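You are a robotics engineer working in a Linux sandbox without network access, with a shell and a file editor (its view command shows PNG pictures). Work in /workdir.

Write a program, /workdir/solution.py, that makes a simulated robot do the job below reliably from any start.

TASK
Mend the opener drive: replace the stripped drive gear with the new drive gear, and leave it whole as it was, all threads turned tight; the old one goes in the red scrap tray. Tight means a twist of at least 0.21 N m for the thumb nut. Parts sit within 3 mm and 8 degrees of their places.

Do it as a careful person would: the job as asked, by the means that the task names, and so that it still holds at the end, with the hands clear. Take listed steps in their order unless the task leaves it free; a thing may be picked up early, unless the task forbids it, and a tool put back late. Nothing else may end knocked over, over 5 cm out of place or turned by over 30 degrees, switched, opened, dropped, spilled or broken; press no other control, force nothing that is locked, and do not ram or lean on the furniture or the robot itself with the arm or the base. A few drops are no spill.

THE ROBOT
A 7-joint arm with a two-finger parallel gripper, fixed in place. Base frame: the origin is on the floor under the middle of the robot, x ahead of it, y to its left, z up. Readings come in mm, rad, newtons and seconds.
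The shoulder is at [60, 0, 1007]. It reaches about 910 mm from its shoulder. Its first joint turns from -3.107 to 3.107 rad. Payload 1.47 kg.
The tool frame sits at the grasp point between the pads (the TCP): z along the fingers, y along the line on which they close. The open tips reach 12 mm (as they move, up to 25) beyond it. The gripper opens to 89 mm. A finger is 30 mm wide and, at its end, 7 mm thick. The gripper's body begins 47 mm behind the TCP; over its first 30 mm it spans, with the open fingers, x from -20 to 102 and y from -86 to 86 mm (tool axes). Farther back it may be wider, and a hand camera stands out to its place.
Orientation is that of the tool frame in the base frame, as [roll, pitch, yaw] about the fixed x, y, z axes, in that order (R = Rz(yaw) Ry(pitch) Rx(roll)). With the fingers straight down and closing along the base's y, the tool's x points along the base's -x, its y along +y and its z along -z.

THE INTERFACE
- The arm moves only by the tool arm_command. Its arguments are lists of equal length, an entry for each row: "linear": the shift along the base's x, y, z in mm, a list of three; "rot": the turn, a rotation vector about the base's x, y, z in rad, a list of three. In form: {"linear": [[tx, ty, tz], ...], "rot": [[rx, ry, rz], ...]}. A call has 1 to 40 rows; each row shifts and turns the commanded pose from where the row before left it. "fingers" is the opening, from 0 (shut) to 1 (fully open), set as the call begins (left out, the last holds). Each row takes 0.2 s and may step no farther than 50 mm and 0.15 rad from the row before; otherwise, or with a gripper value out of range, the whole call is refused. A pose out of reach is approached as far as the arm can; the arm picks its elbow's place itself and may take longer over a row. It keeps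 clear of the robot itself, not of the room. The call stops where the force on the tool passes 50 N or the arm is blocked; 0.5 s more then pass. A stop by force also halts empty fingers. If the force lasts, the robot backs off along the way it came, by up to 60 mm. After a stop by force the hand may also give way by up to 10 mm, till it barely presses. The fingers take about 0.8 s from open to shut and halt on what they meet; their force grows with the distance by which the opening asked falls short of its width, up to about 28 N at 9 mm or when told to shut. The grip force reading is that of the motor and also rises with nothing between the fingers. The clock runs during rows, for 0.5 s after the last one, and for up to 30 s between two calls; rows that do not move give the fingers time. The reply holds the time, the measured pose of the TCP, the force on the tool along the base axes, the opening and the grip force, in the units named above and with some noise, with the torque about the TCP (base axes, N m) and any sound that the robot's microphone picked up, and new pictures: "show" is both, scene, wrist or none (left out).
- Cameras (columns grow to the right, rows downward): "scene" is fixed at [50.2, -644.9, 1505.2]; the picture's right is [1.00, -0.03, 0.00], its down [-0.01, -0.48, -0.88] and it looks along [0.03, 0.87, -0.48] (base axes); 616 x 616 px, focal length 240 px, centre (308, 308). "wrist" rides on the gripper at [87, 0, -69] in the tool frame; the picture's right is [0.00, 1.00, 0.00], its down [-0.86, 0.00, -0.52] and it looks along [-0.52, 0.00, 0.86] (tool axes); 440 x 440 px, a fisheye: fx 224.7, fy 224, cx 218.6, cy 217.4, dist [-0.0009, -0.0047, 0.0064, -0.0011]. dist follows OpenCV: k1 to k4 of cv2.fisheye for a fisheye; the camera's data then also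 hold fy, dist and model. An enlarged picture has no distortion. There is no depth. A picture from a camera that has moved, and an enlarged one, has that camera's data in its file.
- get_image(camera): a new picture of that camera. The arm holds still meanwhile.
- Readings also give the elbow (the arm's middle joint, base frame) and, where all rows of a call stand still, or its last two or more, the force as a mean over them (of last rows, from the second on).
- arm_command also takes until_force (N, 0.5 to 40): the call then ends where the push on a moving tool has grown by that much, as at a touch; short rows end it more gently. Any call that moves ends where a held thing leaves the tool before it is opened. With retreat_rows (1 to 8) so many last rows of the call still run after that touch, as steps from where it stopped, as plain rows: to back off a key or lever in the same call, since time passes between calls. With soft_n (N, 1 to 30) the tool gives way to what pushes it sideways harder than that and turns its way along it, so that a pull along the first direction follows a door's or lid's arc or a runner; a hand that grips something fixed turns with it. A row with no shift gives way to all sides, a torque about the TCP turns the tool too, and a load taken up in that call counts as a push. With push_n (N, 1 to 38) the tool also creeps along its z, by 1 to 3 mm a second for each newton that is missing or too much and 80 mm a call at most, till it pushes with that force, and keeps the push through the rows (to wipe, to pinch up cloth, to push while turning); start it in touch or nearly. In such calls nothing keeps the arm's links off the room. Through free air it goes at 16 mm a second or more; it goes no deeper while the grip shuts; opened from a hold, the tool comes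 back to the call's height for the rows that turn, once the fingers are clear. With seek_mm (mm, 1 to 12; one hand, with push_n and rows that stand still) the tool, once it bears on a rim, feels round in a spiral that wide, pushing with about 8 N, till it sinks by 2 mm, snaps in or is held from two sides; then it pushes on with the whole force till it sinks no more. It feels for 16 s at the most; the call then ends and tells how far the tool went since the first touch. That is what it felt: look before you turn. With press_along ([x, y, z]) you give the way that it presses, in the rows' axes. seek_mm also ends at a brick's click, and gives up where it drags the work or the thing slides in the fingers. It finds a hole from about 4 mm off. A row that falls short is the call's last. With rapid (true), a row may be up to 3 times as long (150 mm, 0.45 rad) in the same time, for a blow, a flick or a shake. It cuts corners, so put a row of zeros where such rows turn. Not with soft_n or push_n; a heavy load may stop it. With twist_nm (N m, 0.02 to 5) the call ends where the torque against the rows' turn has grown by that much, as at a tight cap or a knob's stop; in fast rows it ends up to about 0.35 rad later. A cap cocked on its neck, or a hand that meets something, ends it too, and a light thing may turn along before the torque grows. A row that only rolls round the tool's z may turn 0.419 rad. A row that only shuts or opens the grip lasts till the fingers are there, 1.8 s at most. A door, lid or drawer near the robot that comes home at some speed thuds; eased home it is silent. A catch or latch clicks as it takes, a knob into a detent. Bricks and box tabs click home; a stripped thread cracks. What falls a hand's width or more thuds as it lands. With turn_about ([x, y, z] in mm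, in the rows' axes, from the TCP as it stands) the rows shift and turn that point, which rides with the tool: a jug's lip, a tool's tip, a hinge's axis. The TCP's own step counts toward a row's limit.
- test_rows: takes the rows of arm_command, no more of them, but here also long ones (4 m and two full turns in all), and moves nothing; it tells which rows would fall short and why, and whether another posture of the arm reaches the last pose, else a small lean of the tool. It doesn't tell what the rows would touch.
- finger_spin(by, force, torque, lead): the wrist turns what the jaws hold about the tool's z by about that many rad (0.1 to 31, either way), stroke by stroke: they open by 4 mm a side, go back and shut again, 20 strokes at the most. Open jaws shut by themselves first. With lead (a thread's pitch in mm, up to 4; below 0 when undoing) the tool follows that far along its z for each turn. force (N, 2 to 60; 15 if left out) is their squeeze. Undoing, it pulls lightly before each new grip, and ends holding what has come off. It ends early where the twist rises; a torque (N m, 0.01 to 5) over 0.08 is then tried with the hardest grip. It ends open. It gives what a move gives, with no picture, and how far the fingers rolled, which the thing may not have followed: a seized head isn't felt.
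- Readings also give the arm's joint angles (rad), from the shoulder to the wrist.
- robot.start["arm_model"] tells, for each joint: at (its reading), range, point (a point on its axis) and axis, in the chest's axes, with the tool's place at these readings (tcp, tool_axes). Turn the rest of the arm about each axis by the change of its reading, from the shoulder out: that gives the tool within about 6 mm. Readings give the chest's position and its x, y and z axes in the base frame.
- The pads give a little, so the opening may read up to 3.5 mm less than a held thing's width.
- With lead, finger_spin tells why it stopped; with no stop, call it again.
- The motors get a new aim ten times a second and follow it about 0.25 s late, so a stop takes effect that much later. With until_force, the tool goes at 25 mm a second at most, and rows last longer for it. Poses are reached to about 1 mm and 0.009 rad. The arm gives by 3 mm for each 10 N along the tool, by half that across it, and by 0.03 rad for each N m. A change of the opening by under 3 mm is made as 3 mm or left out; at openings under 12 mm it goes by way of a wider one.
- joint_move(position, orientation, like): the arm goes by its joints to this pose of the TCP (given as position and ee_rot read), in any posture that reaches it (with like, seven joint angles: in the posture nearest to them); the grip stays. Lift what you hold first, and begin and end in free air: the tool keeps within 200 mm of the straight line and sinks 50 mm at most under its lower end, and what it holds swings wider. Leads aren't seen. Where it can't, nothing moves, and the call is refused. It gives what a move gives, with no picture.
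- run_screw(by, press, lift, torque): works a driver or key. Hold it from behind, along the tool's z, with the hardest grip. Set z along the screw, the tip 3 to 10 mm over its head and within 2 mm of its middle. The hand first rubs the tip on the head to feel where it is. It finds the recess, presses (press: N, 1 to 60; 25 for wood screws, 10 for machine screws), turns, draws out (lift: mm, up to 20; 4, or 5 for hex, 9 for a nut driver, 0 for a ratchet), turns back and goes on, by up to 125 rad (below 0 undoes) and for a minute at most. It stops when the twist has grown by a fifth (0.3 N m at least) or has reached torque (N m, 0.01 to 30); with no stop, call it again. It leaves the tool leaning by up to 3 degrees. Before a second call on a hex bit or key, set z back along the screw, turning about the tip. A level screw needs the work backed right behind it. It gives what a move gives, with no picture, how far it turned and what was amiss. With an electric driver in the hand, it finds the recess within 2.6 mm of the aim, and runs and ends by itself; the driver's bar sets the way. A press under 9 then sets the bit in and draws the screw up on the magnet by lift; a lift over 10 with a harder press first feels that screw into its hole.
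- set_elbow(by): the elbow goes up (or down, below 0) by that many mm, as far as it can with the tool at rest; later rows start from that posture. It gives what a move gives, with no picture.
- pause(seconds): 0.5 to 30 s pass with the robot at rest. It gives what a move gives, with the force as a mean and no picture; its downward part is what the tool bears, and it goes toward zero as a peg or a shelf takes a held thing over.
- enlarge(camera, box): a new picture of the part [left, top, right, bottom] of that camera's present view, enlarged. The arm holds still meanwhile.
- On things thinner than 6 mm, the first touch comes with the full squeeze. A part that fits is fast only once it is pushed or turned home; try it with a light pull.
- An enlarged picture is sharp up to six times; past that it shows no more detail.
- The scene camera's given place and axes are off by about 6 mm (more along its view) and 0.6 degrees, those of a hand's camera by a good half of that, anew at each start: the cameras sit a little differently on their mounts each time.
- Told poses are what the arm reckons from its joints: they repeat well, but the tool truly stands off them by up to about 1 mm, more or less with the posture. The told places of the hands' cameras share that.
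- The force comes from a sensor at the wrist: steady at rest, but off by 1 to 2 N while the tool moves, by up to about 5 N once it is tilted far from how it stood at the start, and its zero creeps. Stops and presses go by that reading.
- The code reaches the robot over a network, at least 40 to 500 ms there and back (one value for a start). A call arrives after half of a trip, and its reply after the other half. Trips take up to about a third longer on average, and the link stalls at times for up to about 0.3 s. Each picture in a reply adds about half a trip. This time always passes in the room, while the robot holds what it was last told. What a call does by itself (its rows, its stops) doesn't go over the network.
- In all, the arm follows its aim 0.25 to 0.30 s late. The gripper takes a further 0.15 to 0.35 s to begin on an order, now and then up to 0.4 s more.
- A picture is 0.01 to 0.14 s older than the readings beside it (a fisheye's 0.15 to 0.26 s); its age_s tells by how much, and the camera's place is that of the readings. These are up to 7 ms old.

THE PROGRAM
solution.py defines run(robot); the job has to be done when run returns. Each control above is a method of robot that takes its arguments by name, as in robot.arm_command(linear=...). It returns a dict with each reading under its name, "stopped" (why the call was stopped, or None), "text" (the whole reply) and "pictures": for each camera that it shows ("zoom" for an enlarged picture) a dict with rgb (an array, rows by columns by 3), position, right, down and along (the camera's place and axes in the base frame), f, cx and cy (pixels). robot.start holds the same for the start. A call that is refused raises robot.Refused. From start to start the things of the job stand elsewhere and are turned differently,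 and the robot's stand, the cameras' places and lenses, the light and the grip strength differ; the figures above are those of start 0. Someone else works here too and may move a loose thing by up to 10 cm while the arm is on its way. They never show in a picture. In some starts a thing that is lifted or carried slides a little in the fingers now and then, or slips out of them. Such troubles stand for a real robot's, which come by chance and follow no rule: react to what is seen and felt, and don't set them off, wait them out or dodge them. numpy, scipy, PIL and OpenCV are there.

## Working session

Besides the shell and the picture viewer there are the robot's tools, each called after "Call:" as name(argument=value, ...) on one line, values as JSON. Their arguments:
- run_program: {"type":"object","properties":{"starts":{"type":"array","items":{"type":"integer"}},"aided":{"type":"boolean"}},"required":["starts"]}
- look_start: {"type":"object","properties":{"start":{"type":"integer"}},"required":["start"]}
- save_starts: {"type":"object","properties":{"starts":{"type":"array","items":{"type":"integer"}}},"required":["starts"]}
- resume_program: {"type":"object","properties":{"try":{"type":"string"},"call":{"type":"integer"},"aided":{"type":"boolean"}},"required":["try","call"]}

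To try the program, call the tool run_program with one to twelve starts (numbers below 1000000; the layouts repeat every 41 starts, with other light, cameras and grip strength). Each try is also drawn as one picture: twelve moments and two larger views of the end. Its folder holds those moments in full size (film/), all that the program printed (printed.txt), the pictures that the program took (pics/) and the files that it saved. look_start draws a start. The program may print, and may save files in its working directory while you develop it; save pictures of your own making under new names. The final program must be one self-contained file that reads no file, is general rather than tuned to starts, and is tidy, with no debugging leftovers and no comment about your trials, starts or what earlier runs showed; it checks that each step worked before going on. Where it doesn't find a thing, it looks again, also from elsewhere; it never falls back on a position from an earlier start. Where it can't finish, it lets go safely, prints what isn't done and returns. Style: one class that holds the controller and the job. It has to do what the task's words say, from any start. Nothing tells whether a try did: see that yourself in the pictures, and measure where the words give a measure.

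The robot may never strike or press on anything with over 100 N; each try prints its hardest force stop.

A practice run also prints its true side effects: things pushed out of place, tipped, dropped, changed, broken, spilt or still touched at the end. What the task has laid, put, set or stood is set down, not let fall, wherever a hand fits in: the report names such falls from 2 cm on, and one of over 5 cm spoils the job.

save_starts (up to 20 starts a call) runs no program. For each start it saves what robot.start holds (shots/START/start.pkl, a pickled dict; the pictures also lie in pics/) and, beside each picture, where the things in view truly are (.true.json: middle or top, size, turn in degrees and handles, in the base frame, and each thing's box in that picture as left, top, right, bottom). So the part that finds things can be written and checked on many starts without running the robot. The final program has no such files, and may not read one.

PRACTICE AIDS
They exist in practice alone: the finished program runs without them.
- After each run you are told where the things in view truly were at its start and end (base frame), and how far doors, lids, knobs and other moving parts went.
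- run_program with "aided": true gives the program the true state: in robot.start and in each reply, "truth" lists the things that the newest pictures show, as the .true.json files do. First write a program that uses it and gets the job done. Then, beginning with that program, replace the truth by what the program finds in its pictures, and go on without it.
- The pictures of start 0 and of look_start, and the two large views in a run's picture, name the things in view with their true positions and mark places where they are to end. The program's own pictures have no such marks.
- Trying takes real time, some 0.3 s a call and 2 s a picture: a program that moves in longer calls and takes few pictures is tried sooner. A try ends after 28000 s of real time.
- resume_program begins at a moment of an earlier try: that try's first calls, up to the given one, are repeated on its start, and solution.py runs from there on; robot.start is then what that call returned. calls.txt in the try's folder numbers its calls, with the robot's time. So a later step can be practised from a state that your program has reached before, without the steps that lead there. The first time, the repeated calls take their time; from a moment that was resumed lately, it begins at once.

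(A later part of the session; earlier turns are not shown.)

```bash
cd /workdir && sed -n 330,700p main.py
```

```text
            rows, columns = np.indices(mask.shape)
            mask[np.hypot(columns - picture['cx'], rows - picture['cy']) > 1.05 * picture['f']] = 1
        rgb[mask > 0] = np.nan
    r, g, b = np.moveaxis(rgb, -1, 0)
    view.channels = {'light': np.log((r + g + b) / 3 + 15), 'warm': (r - b) / (r + b + 20),
                     'red': (r - g) / (r + g + 20)}
    return view


def read(view, channel, pixels):
    """The channel's values at these pixels; NaN where the picture shows nothing."""
    flat = pixels.reshape(-1, 2).astype(np.float32)
    rows = np.resize(flat, (len(flat) // 1024 + 1, 1024, 2))
    values = cv2.remap(view.channels[channel], rows, None, cv2.INTER_LINEAR, borderValue=np.nan)
    return values.ravel()[:len(flat)].reshape(pixels.shape[:-1])


def placed(points, foot, axes):
    """A thing's points in the base frame, for one pose or many."""
    return points @ np.swapaxes(axes, -1, -2) + foot[..., None, :]


def placed_outline(view, line, foot, axes):
    points, normals = placed(line.points, foot, axes), line.normals @ np.swapaxes(axes, -1, -2)
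    if np.any(line.wall):
        facing = ((view.eye - points) * normals).sum(-1, keepdims=True) > 0
        points = points - facing * line.wall * axes[..., None, :, 2]
    return points, normals


def seen_mean(values):
    """The mean over the last axis; it counts for less where under half of the values are seen."""
    return np.nansum(values, -1) / np.maximum(np.isfinite(values).sum(-1), values.shape[-1] / 2)


def tint_match(view, points, channel, value, tolerance):
    """How well the colour at each point matches, from 0 to 1; glare may hide any colour."""
    pixels = project(view, points)
    match = 1 / (1 + ((read(view, channel, pixels) - value) / tolerance) ** 6)
    return np.maximum(match, 0.8 * (read(view, 'light', pixels) > GLARE))


def colour_likeness(view, shape, feet, axes):
    """How well a shape's colours show at each of many poses, from 0 to 1."""
    return np.prod([seen_mean(tint_match(view, placed(shape.face, feet, axes), *tint)) for tint in shape.tints], 0)


def likeness(view, lines, feet, axes):
    """How well the outlines show at each of many poses, from 0 to 1."""
    scores = []
    for line in lines:
        points, normals = placed_outline(view, line, feet, axes)
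        inner, outer = (read(view, line.channel, project(view, points + side * line.gap * normals)) for side in (-1, 1))
        rise = np.tanh((outer - inner) / line.step)
        scores.append(seen_mean(rise if line.signed else np.abs(rise)))
    return np.prod(np.clip(scores, 0, 1), 0) ** (1 / len(lines))


def search(view, shape, centre, half, turns=None):
    """The likeliest places of a shape that stands level at the centre's height, within half of it."""
    offsets = grid(span(half, shape.stride), span(half, shape.stride), [0])
    feet, large = centre + offsets[np.linalg.norm(offsets, axis=1) < 1.15 * half], shape.radius > 40
    probes = ring(np.hypot(*shape.face[0, :2]), shape.face[0, 2], 10 if large else 4)
    for tint in shape.tints:
        feet = feet[(tint_match(view, feet[:, None] + probes, *tint) > 0.17).sum(1) >= (2 if large else 3)]
    if not len(feet):
        return []
    if turns is None:
        turns = turned(np.outer(np.arange(0, shape.period, 0.1) if large else [0.0], Z))
    scores = np.hstack([[likeness(view, shape.rough, some, axes) * colour_likeness(view, shape, some, axes)
                         for axes in turns] for some in np.array_split(feet, len(feet) // 2000 + 1)])
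    best, places = scores.max(0), []
    while len(places) < 4 and best.max() > 0:
        k = np.argmax(best)
        places.append(Record(score=best[k], foot=feet[k], axes=turns[np.argmax(scores[:, k])]))
        best[np.linalg.norm(feet - feet[k], axis=1) < shape.radius] = 0
    return places


def search_lying(view, name, centre, half):
    """The likeliest poses of a round part that lies on its side with bare bench round most of it."""
    shape, places = SHAPES[name], []
    stride, step = (2.5, TAU / 24) if half > 20 else (0.7, TAU / 72)
    middle = middle_of(shape, resting(shape, centre, turned(Y * shape.side)))
    turns = turned(np.outer(np.arange(0, TAU, step), Z)) @ turned(Y * (shape.side - TAU / 4))
    for found in search(view, altered(LYING[name], stride=stride), middle, half, turns):
        below = np.append(found.foot[:2], centre[2])
        around = read(view, 'light', project(view, below + ring(2 * shape.radius, 0, 24)))
        if np.isfinite(around).any() and np.mean(np.abs(around - np.nanmedian(around)) < 0.15) > 0.5:
            places.append(resting(shape, below, found.axes @ turned(Y * TAU / 4), found.score))
    return places


def still_lying(view, name, place, bench):
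    """The pose of a part that seemed to lie on its side, from a closer view. None if it doesn't lie there."""
    shape = SHAPES[name]
    middle = middle_of(shape, place)
    found = search_lying(view, name, np.append(middle[:2], bench), 12)
    standing = search(view, shape, np.append(middle[:2], bench), 12)
    if not found or found[0].score < 0.45 or standing and standing[0].score > max(0.72, found[0].score + 0.1):
        return None
    unmoved = np.linalg.norm(middle_of(shape, found[0]) - middle) < 3
    return place if unmoved and place.score > found[0].score + 0.1 else found[0]


def find_edges(view, line, foot, axes, reach):
    """Looks for an outline's edge up to reach mm to both sides of it. Gives the points (in the thing's
    frame) whose edge shows, the edge's pixels, its normals in mm per pixel and how many points are in view."""
    points, normals = placed_outline(view, line, foot, axes)
    pixels = project(view, points)
    along = project(view, points + 0.1 * np.cross(axes[:, 2], normals)) - pixels
    across = along[:, ::-1] * [1, -1] / (np.linalg.norm(along, axis=1, keepdims=True) + 1e-12)
    across *= np.sign((across * (project(view, points + 0.1 * normals) - pixels)).sum(1, keepdims=True))
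    size = np.linalg.norm(points - view.eye, axis=1).mean() / view.lens['f']
    half = np.ceil(max(reach / size, 1.5))
    offsets = span(half + 2, 0.5)
    profile = read(view, line.channel, pixels[:, None] + offsets[:, None] * across[:, None])
    rise = (profile[:, 6:] - profile[:, :-6]) / line.step
    visible = np.isfinite(rise).all(1)
    rise, offsets = np.nan_to_num(rise if line.signed else np.abs(rise)), offsets[3:-3]
    peaks = rise[:, 1:-1] * (rise[:, 1:-1] >= np.maximum(rise[:, :-2], rise[:, 2:]))
    best = np.argmax(peaks * np.exp(-0.5 * (offsets[1:-1] / half) ** 2), 1) + 1
    before, peak, after = (rise[np.arange(len(best)), best + k] for k in (-1, 0, 1))
    shift = offsets[best] + 0.25 * np.clip((before - after) / np.minimum(before - 2 * peak + after, -1e-9), -2, 2)
    good = visible & (peak > 0.4) & (peak >= before) & (peak >= after)
    return Record(view=view, points=((points - foot) @ axes)[good], pixels=(pixels + shift[:, None] * across)[good],
                  across=across[good] * size, visible=visible.sum())


def misfits(found, foot, axes):
    """How far, in mm, the found edges lie from where this pose would put them."""
    return np.concatenate([((project(edges.view, placed(edges.points, foot, axes)) - edges.pixels) * edges.across)
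                           for edges in found]).sum(1)


def adjust(errors_of, values, guess, slack, scale):
    """Least squares that pays little heed to errors over scale and holds the values within slack of the guess."""
    for _ in range(8):
        errors = errors_of(values)
        slopes = np.stack([(errors_of(values + step) - errors) * 1e3 for step in np.diag(slack) * 1e-3])
        weighted = slopes * 4 / (1 + (errors / scale) ** 2)
        pull = weighted @ errors + (values - guess) / slack
        values = values - slack * np.linalg.solve(weighted @ slopes.T + np.eye(len(values)), pull)
    return values


def moved(shape, place, values, hinges=np.eye(3)):
    """The pose after a shift of the part's top, a tilt about it and a turn about the part's own axis."""
    axes = turned(values[..., 3:5] @ hinges[:, :2].T) @ place.axes @ turned(values[..., 5:] * Z)
    return place.foot + values[..., :3] + (place.axes[:, 2] - axes[..., 2]) * shape.height, axes


def fit_part(view, shape, pose_of, guess, slack):
    """Fits a part's edges. pose_of(values) gives its foot and axes, the last value being its turn about its
    own axis. Gives the pose, with the share of the edges that fit it as its score."""
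    def refit(values, lines, reach, centre, room):
        found = [find_edges(view, line, *pose_of(values), reach) for line in lines]
        return found, adjust(lambda trial: misfits(found, *pose_of(trial)), values, centre, room, reach / 3)

    values, reaches = np.array(guess, float), (1.2 * shape.stride, 0.6 * shape.stride, 0.8, 0.6)
    if shape.teeth:
        for reach in reaches[:3]:
            _, values = refit(values, shape.exact[:1], reach, values, 0.04 * slack)
        foot, axes = pose_of(values)
        turns = span(0.5, 1 / 12) * TAU / shape.teeth
        values[-1] += turns[np.argmax(likeness(view, shape.exact[1:2], foot, axes @ turned(np.outer(turns, Z))))]
        reaches = (1.0, 0.7, 0.5)
    for reach in reaches:
        found, values = refit(values, shape.exact, reach, np.append(guess[:-1], values[-1]), slack)
    foot, axes = pose_of(values)
    expected = max(sum(edges.visible for edges in found), 0.4 * sum(len(line.points) for line in shape.exact))
    return Record(foot=foot, axes=axes, score=(np.abs(misfits(found, foot, axes)) < 0.3).sum() / expected)


def best_fit(view, shape, pose_of, tried, slack, lines):
    """The fit that starts from the expected pose, unless one from the likeliest of the tried ones is clearly better."""
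    scores = likeness(view, lines, *pose_of(tried))
    starts = [np.zeros(6)]
    for _ in range(5):
        starts.append(tried[np.argmax(scores)])
        scores[(np.abs(tried - starts[-1]) < [3, 3, 3, 0.1, 0.1, 0.1]).all(1)] = 0
    fits = [fit_part(view, shape, pose_of, start, np.array(slack)) for start in starts]
    return max(fits, key=lambda fit: fit.score + 0.06 * (fit is fits[0]))


def fit_loose(view, shape, place, bench, props):
    """Fits a part near a place: standing on the bench, unless another pose fits clearly better and the part
    can rest that way, on its edge or on one of the props."""
    top = place.foot + place.axes[:, 2] * shape.height
    ray = (top - view.eye) / (top - view.eye)[2]
    sideways, tilts = span(3 * shape.stride, shape.stride), span(0.3, 0.15)
    tried = grid(sideways, sideways, span(16, 8), tilts, tilts, [0])
    tried[:, :3] = tried[:, :3] * [1, 1, 0] + tried[:, 2:3] * ray
    fit = best_fit(view, shape, lambda values: moved(shape, place, values, place.axes), tried,
                   [6, 6, 8, 0.2, 0.2, 0.3], shape.rough)
    top = fit.foot + fit.axes[:, 2] * shape.height
    standing = Record(foot=top + (bench + shape.height - top[2]) * ray - Z * shape.height,
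                      axes=turned(Z * bearing_of(fit.axes[:, 0])))
    flat = fit_part(view, shape, lambda values: moved(shape, standing, values), np.zeros(6),
                    np.array([6, 6, 0.4, 1e-3, 1e-3, 0.3]))
    propped = np.linalg.norm((props - fit.foot)[:, :2], axis=1).min() < shape.radius + 3
    if not propped and fit.foot[2] < bench + 9 and tilt_of(fit.axes) < 0.25:
        flat.score = max(flat.score, fit.score - 0.1)
    fit = flat if flat.score > fit.score - 0.12 and tilt_of(fit.axes) < 0.8 else fit
    fit.score += 0.25 * likeness(view, shape.rough, fit.foot, fit.axes) - 0.2
    fit.score *= colour_likeness(view, shape, fit.foot, fit.axes) > 0.4
    return fit


def along_slot(view, place):
    """A drive gear's axes with x along the dark line that marks its slot; that lies between two teeth."""
    turns = place.axes @ turned(np.outer(np.arange(16) * TAU / 32, Z))
    line = grid(np.r_[-22:-15, 16:23], [0], [21])
    left, middle, right = (read(view, 'light', project(view, placed(line + Y * y, place.foot, turns)))
                           for y in (-2.5, 0, 2.5))
    return turns[np.argmax(np.nansum(np.clip(np.minimum(left, right) - middle, 0, 0.5), 1))]


class Mechanic:
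    """Drives the arm, keeps track of where the parts are, and does the job.

    InterruptedError means that a part left the fingers, RuntimeError that the job can't go on."""

    def __init__(self, robot):
        self.robot, self.reply = robot, robot.start
        self.aim, self.aim_tool = self.tcp, self.tool   # the commanded pose
        self.at_rest = True
        self.mount = np.zeros(6)                        # the measured error of the hand camera's told place
        self.origin, self.bearing = np.zeros(3), 0.0    # the drive's frame
        self.places = {}                                # foot and axes of each thing that is not in the hand
        self.mounted = set()                            # the parts that are on the shaft
        self.held, self.hold = None, None               # the part in the hand, and its pose in the tool frame
        self.taken = []                                 # points where something unknown was in the way
        self.misses = []                                # the headings of the grasps that have just failed

    # ------------------------------------------------------------ the arm

    @property
    def tcp(self):
        return np.array(self.reply['position'])

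    @property
    def tool(self):
        return Rotation.from_euler('xyz', self.reply['ee_rot']).as_matrix()

    @property
    def force(self):
        return np.array(self.reply['force'])

    @property
    def wrist(self):
        return self.reply['joint angles'][6]

    @property
    def heading(self):
        return angles_of(self.tcp, self.tool)[0]

    def at(self, u, v, height):
        """A point of the drive's frame in the base frame."""
        return self.origin + turned(Z * self.bearing) @ [u, v, height]

    def send(self, shifts, turns, **options):
        """Runs rows and keeps track of the commanded pose. Tells whether they were stopped."""
        self.reply = self.robot.arm_command(linear=np.array(shifts).tolist(), rot=np.array(turns).tolist(), **options)
        self.at_rest = False
        stop, total = self.reply['stopped'] or '', np.sum(shifts, 0)
        if "row's line" in stop:
            self.aim = self.aim + total * ((self.tcp - self.aim) @ total) / max(total @ total, 1e-9)
        elif stop or 'out of reach' in self.reply['text']:
            self.aim, self.aim_tool = self.tcp, self.tool
        else:
            self.aim = self.aim + total
            for turn in turns:
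                self.aim_tool = turned(turn) @ self.aim_tool
        if self.held and ('left the tool' in stop or self.reply['grip_width'] < self.hold.width - 8):
            raise InterruptedError
        return bool(stop)

    def glide(self, tcp, tool, step, **options):
        """Moves straight to a pose, drawing in where the way leaves the arm's reach. Tells whether it was stopped."""
        start, end = np.append(self.aim, angles_of(self.aim, self.aim_tool)), np.append(tcp, angles_of(tcp, tool))
        count = int(max(np.linalg.norm((end - start)[:3]) / step, np.linalg.norm((end - start)[3:]) / 0.13)) + 1
        points, tools = [self.aim], [self.aim_tool]
        for pose in np.linspace(start, end, count + 1)[1:]:
            point, axes = pose[:3], tool_axes(*pose[3:])
            while not in_reach(point, axes):
                point = point - level(bearing_of(point - SHOULDER))
            points.append(point)
            tools.append(axes)
        shifts, turns = np.diff(points, axis=0), [turn_between(*pair) for pair in zip(tools, tools[1:])]
        return any(self.send(shifts[k:k + 40], turns[k:k + 40], **options) for k in range(0, count, 40))

    def settle(self):
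        """In free air, brings the tracked command back near the measured pose. Tells whether it had strayed."""
        shift, turn = self.aim - self.tcp, turn_between(self.tool, self.aim_tool)
        self.aim, self.aim_tool = self.tcp + np.clip(shift, -0.6, 0.6), turned(np.clip(turn, -0.006, 0.006)) @ self.tool
        return np.abs(shift).max() > 0.9 or np.abs(turn).max() > 0.009

    def go(self, tcp, tool=None, step=25, **options):
        """Moves to a pose in free air. With until_force, tells whether it touched something on the way."""
        tool = self.aim_tool if tool is None else tool
        for _ in range(2):
            if self.glide(tcp, tool, step, **options):
                if 'until_force' not in options:
                    raise RuntimeError('the arm ran into something')
                return True
            if not self.settle():
                break
        return False

    def shift(self, by, wait=0):
        """A short move from the commanded pose, for a hand that is under load."""
        self.send([by] + [0 * Z] * wait, [0 * Z] * (wait + 1))

    def feel(self, height, force, step=2):
        """Moves up or down by that much. Tells whether it was stopped by that force."""
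        return self.glide(self.aim + Z * height, self.aim_tool, step, until_force=force)

    def roll(self, angle, rise=0.0, step=0.3, wait=0, **options):
        """Turns the upright hand about its own axis, counterclockwise from above. Tells whether it was stopped."""
        count = int(abs(angle) / step) + 1
        return self.send([Z * rise / count] * count + [0 * Z] * wait,
                         [-self.aim_tool[:, 2] * angle / count] * count + [0 * Z] * wait, **options)

    def swing(self, angle, rise=0.0, **options):
        """Turns the hand about the shaft, however it leans. Tells whether it was stopped."""
        count = int(abs(angle) / 0.14) + 1
        arms = turned(np.outer(np.linspace(0, angle, count + 1), Z)) @ (self.aim - self.origin)
        return self.send(np.diff(arms, axis=0) + Z * rise / count, [Z * angle / count] * count, **options)

    def travel_height(self):
        """The TCP's height at which the fingers and what they hold pass over the drive."""
        return self.origin[2] + CLEAR_HEIGHT + max(self.overhang(self.aim_tool) if self.held else 0, 27)

    def rise(self, step=12):
        if self.aim[2] < self.travel_height() - 2:
            self.go(np.append(self.aim[:2], self.travel_height()), step=step)

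    def travel(self, tcp, tool, **options):
        """Goes up if need be, and across to the pose or to above it. Lifts the elbow if that has sunk to one side."""
        self.rise()
        self.go(np.append(tcp[:2], max(tcp[2], self.travel_height())), tool, 20 if self.held else 30, **options)
        if abs(self.reply['joint angles'][2]) > 0.3 and abs(self.wrist) < 2 and tool[2, 2] < -0.99:
            self.reply = self.robot.set_elbow(by=200)
            self.settle()

    def open_jaws(self, opening):
        self.held = None
        self.send([0 * Z], [0 * Z], fingers=min(opening / FULL_OPENING, 1.0))

    def close_jaws(self, width):
        """Grips. Tells whether the jaws stopped at that width; if not, they open again."""
        self.send([0 * Z], [0 * Z], fingers=0.0)
        if -4.5 < self.reply['grip_width'] - width < 2.5:
            return True
        self.open_jaws(max(width, self.reply['grip_width']) + FINGER_PLAY)
        return False

    def pause(self, seconds=0.5):
        self.reply, self.at_rest = self.robot.pause(seconds=seconds), True

    # ------------------------------------------------------------ seeing

    def look(self, point=None, radius=0.0):
        """A picture of the hand's camera; given a point, enlarged to show that far round it."""
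        if not self.at_rest:
            self.pause()
        if point is None:
            picture = self.robot.get_image(camera='wrist')['pictures']['wrist']
        else:
            start = self.robot.start
```

```bash
cd /workdir && sed -n 700,1050p main.py
```

```text
            start = self.robot.start
            start_tool = Rotation.from_euler('xyz', start['ee_rot']).as_matrix()
            camera = remount(Record(lens=start['pictures']['wrist'], tool=start_tool), self.mount)
            point_then = start['position'] + start_tool @ self.tool.T @ (point - self.tcp)
            size = camera.lens['rgb'].shape[0]
            angle = np.arctan(radius / np.linalg.norm(point_then - camera.eye))
            half = int(np.clip(camera.lens['f'] * angle, size / 12 + 1, size / 3))
            x, y = np.clip(project(camera, point_then), half, size - half).astype(int).tolist()
            box = [x - half, y - half, x + half, y + half]
            picture = self.robot.enlarge(camera='wrist', box=box)['pictures']['zoom']
        return make_view(picture, self.tcp, self.tool, self.mount, self.reply['grip_width'])

    def jump(self, tcp, heading):
        """Goes by the joints to a pose high over the bench, with the elbow up and the wrist unwound."""
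        tool = tool_axes(heading)
        while not in_reach(tcp, tool):
            tcp = tcp - level(bearing_of(tcp - SHOULDER))
        posture = [bearing_of(tcp - SHOULDER), 0.3, 0, 1.4, 0, 1.4, wrist_angle(tcp, heading)]
        try:
            self.reply = self.robot.joint_move(position=tcp.tolist(), like=[float(angle) for angle in posture],
                                               orientation=Rotation.from_matrix(tool).as_euler('xyz').tolist())
            self.aim, self.aim_tool, self.at_rest = tcp, tool, False
            self.settle()
        except self.robot.Refused:
            self.go(tcp, tool)

    def drive_in(self, view, least):
        """Takes the drive's frame from a view; tells whether that shows it well enough."""
        found = search(view, DRIVE, SHOULDER * [1, 1, 0] + Z * BENCH_HEIGHT, 720)
        if not found or found[0].score < least:
            return False
        square = bearing_of(found[0].foot - SHOULDER) - TAU / 4
        self.origin, self.bearing = found[0].foot, square + wrap(bearing_of(found[0].axes[:, 0]) - square, TAU / 2)
        return True

    def first_views(self):
        """The pictures of the start, then looks to all sides from high up."""
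        pictures, tcp, tool = self.robot.start['pictures'], self.tcp, self.tool
        yield make_view(pictures['wrist'], tcp, tool, self.mount, self.reply['grip_width'])
        yield make_view(pictures['scene'], tcp, tool, self.mount)
        for bearing in bearing_of(tcp - SHOULDER) + np.array([0.0, -0.7, 0.7, -1.4, 1.4]):
            self.jump(SHOULDER + level(bearing) * 450 + Z * 120, bearing - TAU / 4)
            yield self.look()

    def find_drive(self):
        """Finds the drive, makes sure of it from above, and measures it."""
        for view in self.first_views():
            if self.drive_in(view, 0.35):
                self.jump(self.at(0, -60, SURVEY_HEIGHT + 20), self.bearing)
                if self.drive_in(self.look(), 0.45) and self.calibrate():
                    self.mounted = set(STACK)
                    self.places = {name: self.seat(name) for name in STACK}
                    return
        raise RuntimeError('the drive was not found')

    def calibrate(self):
        """Looks at the drive from all round, and fits its frame together with the error of the camera's mount."""
        views = []
        for u, v, height, turn, pitch, roll in (
                (0, -60, 265, 0, 0, 0), (0, 0, 220, 0, 0, 0), (0, 0, 162, 0, 0, 0), (-30, 0, 185, 0, 0.35, 0),
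                (30, 0, 195, 0, -0.35, 0), (0, -30, 195, -1.6, 0, 0.3), (0, 0, 162, -1.6, 0, 0),
                (30, 0, 195, -1.6, 0, -0.3), (0, 0, 162, -3.14, 0, 0), (0, -40, 220, -3.14, 0, 0)):
            self.go(self.at(u, v, height), tool_axes(self.bearing + turn, pitch, roll), fingers=1.0)
            views.append(self.look(self.at(0, 0, 105), 68))

        def errors_of(trial):
            for view in views:
                remount(view, trial[:6])
            return misfits(found, trial[6:9], turned(Z * trial[9]))

        values = guess = np.r_[np.zeros(6), self.origin, self.bearing]
        slack = np.array([4, 4, 4, 0.01, 0.01, 0.01, 10, 10, 10, 0.1])
        for reach, lines in ((9, 1), (4, 1), (1.5, 1), (1, 2), (0.7, 2)):
            found = [find_edges(remount(view, values[:6]), line, values[6:9], turned(Z * values[9]), reach)
                     for view in views for line in DRIVE.exact[:lines]]
            values = adjust(errors_of, values, guess, slack, reach / 3)
        if (np.abs(errors_of(values)) < 0.4).sum() < 0.4 * max(sum(edges.visible for edges in found), 1000):
            self.go(self.at(0, -60, SURVEY_HEIGHT), tool_axes(self.bearing))
            return False
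        self.mount, self.origin, self.bearing = values[:6], values[6:9], values[9]
        return True

    def seat(self, name):
        return Record(foot=self.at(0, 0, SHAPES[name].seat), axes=turned(Z * self.bearing))

    def inspect(self, name, place):
        """Measures a loose part near where it seems to be, in an enlarged picture. None if it isn't there."""
        shape, bench = SHAPES[name], self.origin[2]
        view = self.look(place.foot + place.axes[:, 2] * shape.height * 0.6, shape.radius + 14)
        if name in LYING and abs(place.axes[2, 2]) < 0.4:
            return still_lying(view, name, place, bench)
        under, props = averted(shape, place, view.eye), self.obstacles(name, bench)
        near = upturned(shape, place) if under else place
        fit = fit_loose(view, shape, near, bench, props)
        if name in UNDERSIDES:
            other = upturned(shape, fit_loose(view, UNDERSIDES[name], near, bench, props))
            fit = other if other.score > fit.score else fit
        elif under:
            fit = upturned(shape, fit)
        gap, ray = lowest(shape, fit) - bench, fit.foot - view.eye
        if fit.score < GOOD_FIT or gap < -8 or self.claimed(name, fit):
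            return None
        if overturned(shape, fit) and gap < 8:
            fit.foot = fit.foot - gap * ray / ray[2]
        elif name in ('old', 'new'):
            fit.axes = along_slot(view, fit)
        return fit

    def claimed(self, name, place):
        """Whether another part is known to stand there."""
        others = [other.foot for label, other in self.places.items() if label not in (name, 'tray')]
        return any(np.linalg.norm(place.foot - foot) < 9 for foot in others)

    def confirm(self, name, found, least):
        """Notes a thing at the first of the found places that stands a closer look. Tells whether one did."""
        for place in sorted(found, key=lambda place: -place.score)[:5]:
            if name == 'tray':
                place = place if place.score > 0.6 else None
            else:
                place = self.inspect(name, place) if place.score > least and not self.claimed(name, place) else None
            if place is not None:
                self.note(name, place)
                return True
        return False

    def sight(self, name, centre, half, heights=(0,)):
        """Searches the bench round a point from where the hand is, and the drive at the further heights."""
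        centre = np.append(centre[:2], self.origin[2])
        view = self.look(centre, half) if half < 200 else self.look()
        areas = [(centre, half)] + [(self.at(0, 0, height), 90) for height in heights[1:]]
        ends = [shapes[name] for shapes in (SHAPES, UNDERSIDES) if name in shapes]
        found = [place for shape in ends for area in areas for place in search(view, shape, *area)]
        return self.confirm(name, found, 0.4)

    def sight_lying(self, name, centre, half):
        """Searches the free bench round a point for a part that lies on its side."""
        centre = np.append(centre[:2], self.origin[2])
        view = self.look(centre, half) if half < 200 else self.look()
        known = self.obstacles(name, self.origin[2])[:, :2]
        found = [place for place in search_lying(view, name, centre, half) if self.within_bench(place.foot)
                 and np.linalg.norm(known - middle_of(SHAPES[name], place)[:2], axis=1).min() > 9]
        return self.confirm(name, found, 0.5)

    def within_bench(self, point):
        u, v, _ = (point - self.origin) @ turned(Z * self.bearing)
        return u < 240 and -180 < v < 140

    def note(self, name, place):
        """Notes a thing's place, turned by its symmetry to be as near as can be to how it last stood."""
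        if name in self.places:
            last = self.places[name].axes
            if name not in UNDERSIDES and last[:, 2] @ place.axes[:, 2] < -0.5:
                place = upturned(SHAPES[name], place)
            turn = bearing_of(place.axes.T @ last[:, 0])
            turn -= wrap(turn, SHAPES[name].period) * (name != 'bush')
            place = altered(place, axes=place.axes @ turned(Z * turn))
        self.places[name] = place

    def locate(self, name, fallen=False):
        """Finds a loose thing: where it was last, or else anywhere round the drive."""
        heights = (0, 30, 65, 100) if fallen else (0,)
        if name in self.places:
            foot = self.places[name].foot
            opening = FULL_OPENING if name == 'tray' else SHAPES[name].width + FINGER_PLAY
            self.travel(np.append(foot[:2], self.origin[2] + (230 if name == 'tray' else 0)), tool_axes(self.bearing),
                        fingers=opening / FULL_OPENING)
            if self.sight(name, foot, 150 if name == 'tray' else 110, heights):
                return
            if fallen and name in LYING and self.sight_lying(name, foot, 110):
                return
        for u, v, turn in ((100, -60, -3.14), (0, -60, 0), (-140, -70, -3.14), (0, 30, -1.57), (140, 20, -3.14),
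                           (-100, -130, -1.57), (180, -110, 0), (-200, 0, 0)):
            self.travel(self.at(u, v, SURVEY_HEIGHT), tool_axes(self.bearing + turn), fingers=1.0)
            if self.sight(name, self.tcp, 300, heights):
                return
            if fallen and name in LYING and self.sight_lying(name, self.tcp, 200):
                return
        raise RuntimeError(f'the {SHAPES[name].label} was not found')

    def notice_moves(self):
        """Takes a picture and notes the loose things that it plainly shows elsewhere. Tells whether there are any."""
        view, moves = self.look(), False
        for name, last in list(self.places.items()):
            if name not in self.mounted and name != 'old':
                found = search(view, SHAPES[name], np.append(last.foot[:2], self.origin[2]), 120)
                if not any(place.score > 0.4 and np.linalg.norm(place.foot - last.foot) < 10 for place in found):
                    moves |= self.confirm(name, found, 0.7)
        return moves

    def on_shaft(self, name):
        """Looks for a part on the shaft, at its seat or higher. Gives its place, or None."""
        shape, seat = SHAPES[name], self.seat(name)
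        self.travel(self.origin, tool_axes(self.bearing), fingers=1.0)
        way, tilts = SHAFT_TIP - shape.seat, span(0.1, 0.1)
        view = self.look(seat.foot + Z * (way / 2 + 5), shape.radius + 12 + way / 4)
        tried = grid([0], [0], np.arange(-2, way + 2), tilts, tilts, [0])
        fit = best_fit(view, shape, lambda values: moved(shape, seat, values), tried, [0.4, 0.4, 5, 0.03, 0.03, 0.3],
                       shape.rough + shape.exact[:1])
        return fit if fit.score > 0.85 * GOOD_FIT and np.linalg.norm((fit.foot - self.origin)[:2]) < 3 else None

    def measure_hold(self):
        """Measures how the part sits between the fingers. Tells whether it could be made out."""
        shape, hold = SHAPES[self.held], self.hold
        view = self.look(middle_of(shape, self.held_place()), min(shape.radius + 13, 50))
        under = averted(shape, self.held_place(), view.eye)
        if under:
            shape, hold = UNDERSIDES.get(self.held, shape), upturned(shape, hold)

        def pose_of(values):
            foot, axes = moved(shape, hold, values)
            return view.tcp + foot @ view.tool.T, view.tool @ axes

        tried = grid(span(10, 1), [-hold.foot[1]], np.arange(-4, 11, 2), [0], span(0.42, 0.07), [0])
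        slack = [8, 1, 8, 0.02, 0.3, 0.3 if shape.teeth else 0.02]
        fit = best_fit(view, shape, pose_of, tried, slack, shape.rough + shape.exact[:1])
        if fit.score > GOOD_FIT:
            hold = altered(hold, foot=view.tool.T @ (fit.foot - view.tcp), axes=view.tool.T @ fit.axes)
            self.hold = upturned(shape, hold) if under else hold
        return fit.score > GOOD_FIT

    # ------------------------------------------------------------ planning

    def obstacles(self, without, above):
        """Points on the upper sides of all that is known to stand higher than that."""
        bodies = [placed(SHAPES[name].body, place.foot, place.axes)
                  for name, place in self.places.items() if name != without]
        points = np.vstack(bodies + self.taken + [placed(DRIVE.body, self.origin, turned(Z * self.bearing))])
        return points[points[:, 2] > above + 1.5]

    def awkwardness(self, tcps, heading, tool, width, obstacles):
        """What speaks against each of these poses: little room, reach, the wrist's turn, a camera far to the back."""
        room = hand_clearance(tcps, tool, width + FINGER_PLAY, obstacles)
        back = (tcps + tool[:, 0] * 100 - self.origin) @ level(self.bearing + TAU / 4)
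        lifted = tcps * [1, 1, 0] + Z * (self.origin[2] + CLEAR_HEIGHT + 35)
        swing = np.abs(wrist_angle(tcps, heading))
        possible = in_reach(tcps, tool) & in_reach(lifted, tool) & (swing < 2.85)
        if angles_of(tcps[0], tool)[1] < STEEP:
            possible &= (swing > 0.9) & (swing < 1.7) & (np.linalg.norm((tcps - SHOULDER)[:, :2], axis=1) > 450)
        return (np.maximum(10 - room, 0) + 4 * np.maximum(3 - room, 0) + 0.08 * np.maximum(back - 90, 0)
                + 15 * np.maximum(swing - 2.1, 0) + 1000 * ~possible)

    def grasp(self, name, place, heading, lean=0.0, aside=0.0, higher=0.0):
        """The tool's pose that grips a part, with the fingers clear of its foot (upside down, across its waist),
        or that much aside and higher."""
        shape, up = SHAPES[name], place.axes[:, 2]
        tool = tool_axes(heading, lean)
        if overturned(shape, place):
            if inverted(shape, place):
                middle = place.foot + up * shape.waist - tool[:, 0] * 17 * lean
            else:
                middle = place.foot + up * (shape.tips + 2.5) + tool[:, 0] * 15 * (up @ tool[:, 0])
            tips = middle + tool[:, 2] * min(middle[2] - lowest(shape, place) - 1 - 15 * abs(np.sin(lean)), 7)
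        else:
            tool = turned(np.cross(Z, up)) @ tool
            tips = place.foot + up * (shape.tips + 15 * abs(np.sin(lean)))
        return tips + level(heading) * aside + Z * higher - tool[:, 2] * tip_reach(grip_width(shape, place)), tool

    def plan_grasp(self, name):
        """The heading, lean and offsets with which a loose part is best gripped."""
        shape, place = SHAPES[name], self.places[name]
        up, turning = place.axes[:, 2], overturned(shape, place)
        obstacles, options = self.obstacles(name, lowest(shape, place)), []
        liked_lean = INVERTED_LEAN if inverted(shape, place) else LYING_LEAN * turning
        if turning:
            liked = bearing_of(-up) if up[2] > -0.995 else self.bearing
        else:
            liked = self.bearing if name in ('old', 'new', 'nut') else bearing_of(place.axes[:, 0])
        variants = grid((0, -0.12, 0.12, -0.24, 0.24, -0.35, 0.35), span(10, 5) if up[2] > 0.7 else [0],
                        (0, 6) if turning and up[2] > 0.7 else [0])
        for heading in liked + np.arange(0, TAU, TAU / 2 if name == 'bracket' else TAU / 32):
            askew = abs(level(heading + TAU / 4) @ up) * turning
            if askew > 0.1 and up[2] < 0.7:
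                continue
            misses = sum(abs(wrap(heading - missed)) < 0.5 for missed in self.misses)
            dislike = abs(wrap(heading - liked)) + 8 * misses + 20 * askew
            for lean, aside, higher in variants:
                tcp, tool = self.grasp(name, place, heading, lean, aside, higher)
                cost = self.awkwardness(tcp[None], heading, tool, grip_width(shape, place), obstacles)[0]
                cost += dislike + 60 * abs(lean - liked_lean) + 0.5 * abs(aside) + higher
                options.append((cost, heading, lean, aside, higher))
        if min(options)[0] > 1000:
            raise RuntimeError(f'the {shape.label} lies out of reach')
        return min(options)[1:]

    def hold_pitch(self):
        """The tool's pitch at which the held part is upright."""
        return np.arctan2(-self.hold.axes[0, 2], -self.hold.axes[2, 2])

    def overhang(self, tool):
        """How far the held part or the fingers reach below the TCP with the tool turned that way."""
        part = lowest(SHAPES[self.held], Record(foot=tool @ self.hold.foot, axes=tool @ self.hold.axes))
        return max(-part, 15 * abs(tool[2, 0]) - tip_reach(self.hold.width) * tool[2, 2])

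    def carrying(self, point, heading, pitch=None):
        """The tool's pose that stands the held part on a point (or on each of many); upright, or at that pitch."""
        tool = tool_axes(heading, self.hold_pitch() if pitch is None else pitch)
        return point - tool @ self.hold.foot * [1, 1, 0] + Z * self.overhang(tool), tool

    def plan_rest(self):
        """The tool's pitch for setting the held part down, and the tilt at which that will come to rest: upright
        if the hand can turn it so far that it settles that way, else on its side, else upside down."""
        side = SHAPES[self.held].side
        for tilt, slack in ((0.0, 0.75), (side, 0.2), (-side, 0.2), (TAU / 2, TAU)):
            exact = wrap(self.hold_pitch() + tilt)
            pitch = np.clip(exact, STEEPEST, 0.42)
            if abs(pitch - exact) < slack:
                return pitch, tilt

    def crowding(self, name, feet, heading, obstacles, margin=0):
        """What speaks against a part's standing at each of these places: near neighbours, a long way to the drive."""
        x, y, _ = np.moveaxis(np.abs((obstacles - feet[:, None]) @ turned(Z * heading)), -1, 0)
        gaps = np.maximum(x - 63, y - 18) if name == 'bracket' else np.hypot(x, y) - SHAPES[name].radius
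        room, way = gaps.min(1) - margin, np.linalg.norm(feet - self.at(-40, -60, 0), axis=1)
        return 0.5 * np.maximum(26 - room, 0) + 10 * np.maximum(8 - room, 0) + 0.02 * way

    def bench_spots(self, margins):
        """Places on the bench before and beside the drive, well within its edges and by these margins more."""
        u, v = margins
        spots = grid(np.arange(-140, 206 - u, 7), np.arange(-145 + v, 41 - v, 7), [0])
        return placed(spots, self.origin, turned(Z * self.bearing))

    def plan_spot(self, in_tray):
        """Where, with which heading and at which pitch the held part is best set down."""
        name, width, options = self.held, self.hold.width, []
        pitch, tilt = self.plan_rest()
        margin = 20 if pitch < STEEP else 0
        obstacles = self.obstacles(name, self.origin[2] + TRAY_FLOOR * in_tray)
        if 'bracket' in self.mounted:
            feet = self.bench_spots((45, 0))
            costs = self.crowding('bracket', feet, self.bearing, obstacles) - 0.05 * feet @ level(self.bearing)
            kept = feet[np.argmin(costs)]
            obstacles = np.vstack([obstacles, placed(SHAPES['bracket'].body, kept, turned(Z * self.bearing))])
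        for turn in np.arange(-10, 3) * TAU / 16 if pitch < STEEP else (0.0, -TAU / 4, -TAU / 2):
            heading = self.bearing + turn
            if in_tray:
                tray = self.places['tray']
                feet = placed(grid(span(18, 6), span(18, 6), [TRAY_FLOOR]), tray.foot, tray.axes)
            elif name == 'bracket':
                feet = self.bench_spots(45 * np.abs(level(turn)[:2]))
            else:
                feet = self.bench_spots((margin, margin))
            crowding = self.crowding(name, feet, heading, obstacles, margin)
            feet, crowding = feet[np.argsort(crowding)[:300]], np.sort(crowding)[:300]
            if tilt:
                again = heading + (tilt < 0) * TAU / 2
                tcps = feet + Z * 30 - level(again) * 20
                crowding += self.awkwardness(tcps, again, tool_axes(again, LYING_LEAN), width, obstacles)
            for lean in (0.0, -0.15, -0.3) if in_tray else (0.0,):
                tcps, tool = self.carrying(feet, heading, pitch + lean)
                costs = crowding + self.awkwardness(tcps, heading, tool, width, obstacles)
                costs += 60 * abs(lean) + 2 * abs(turn)
```

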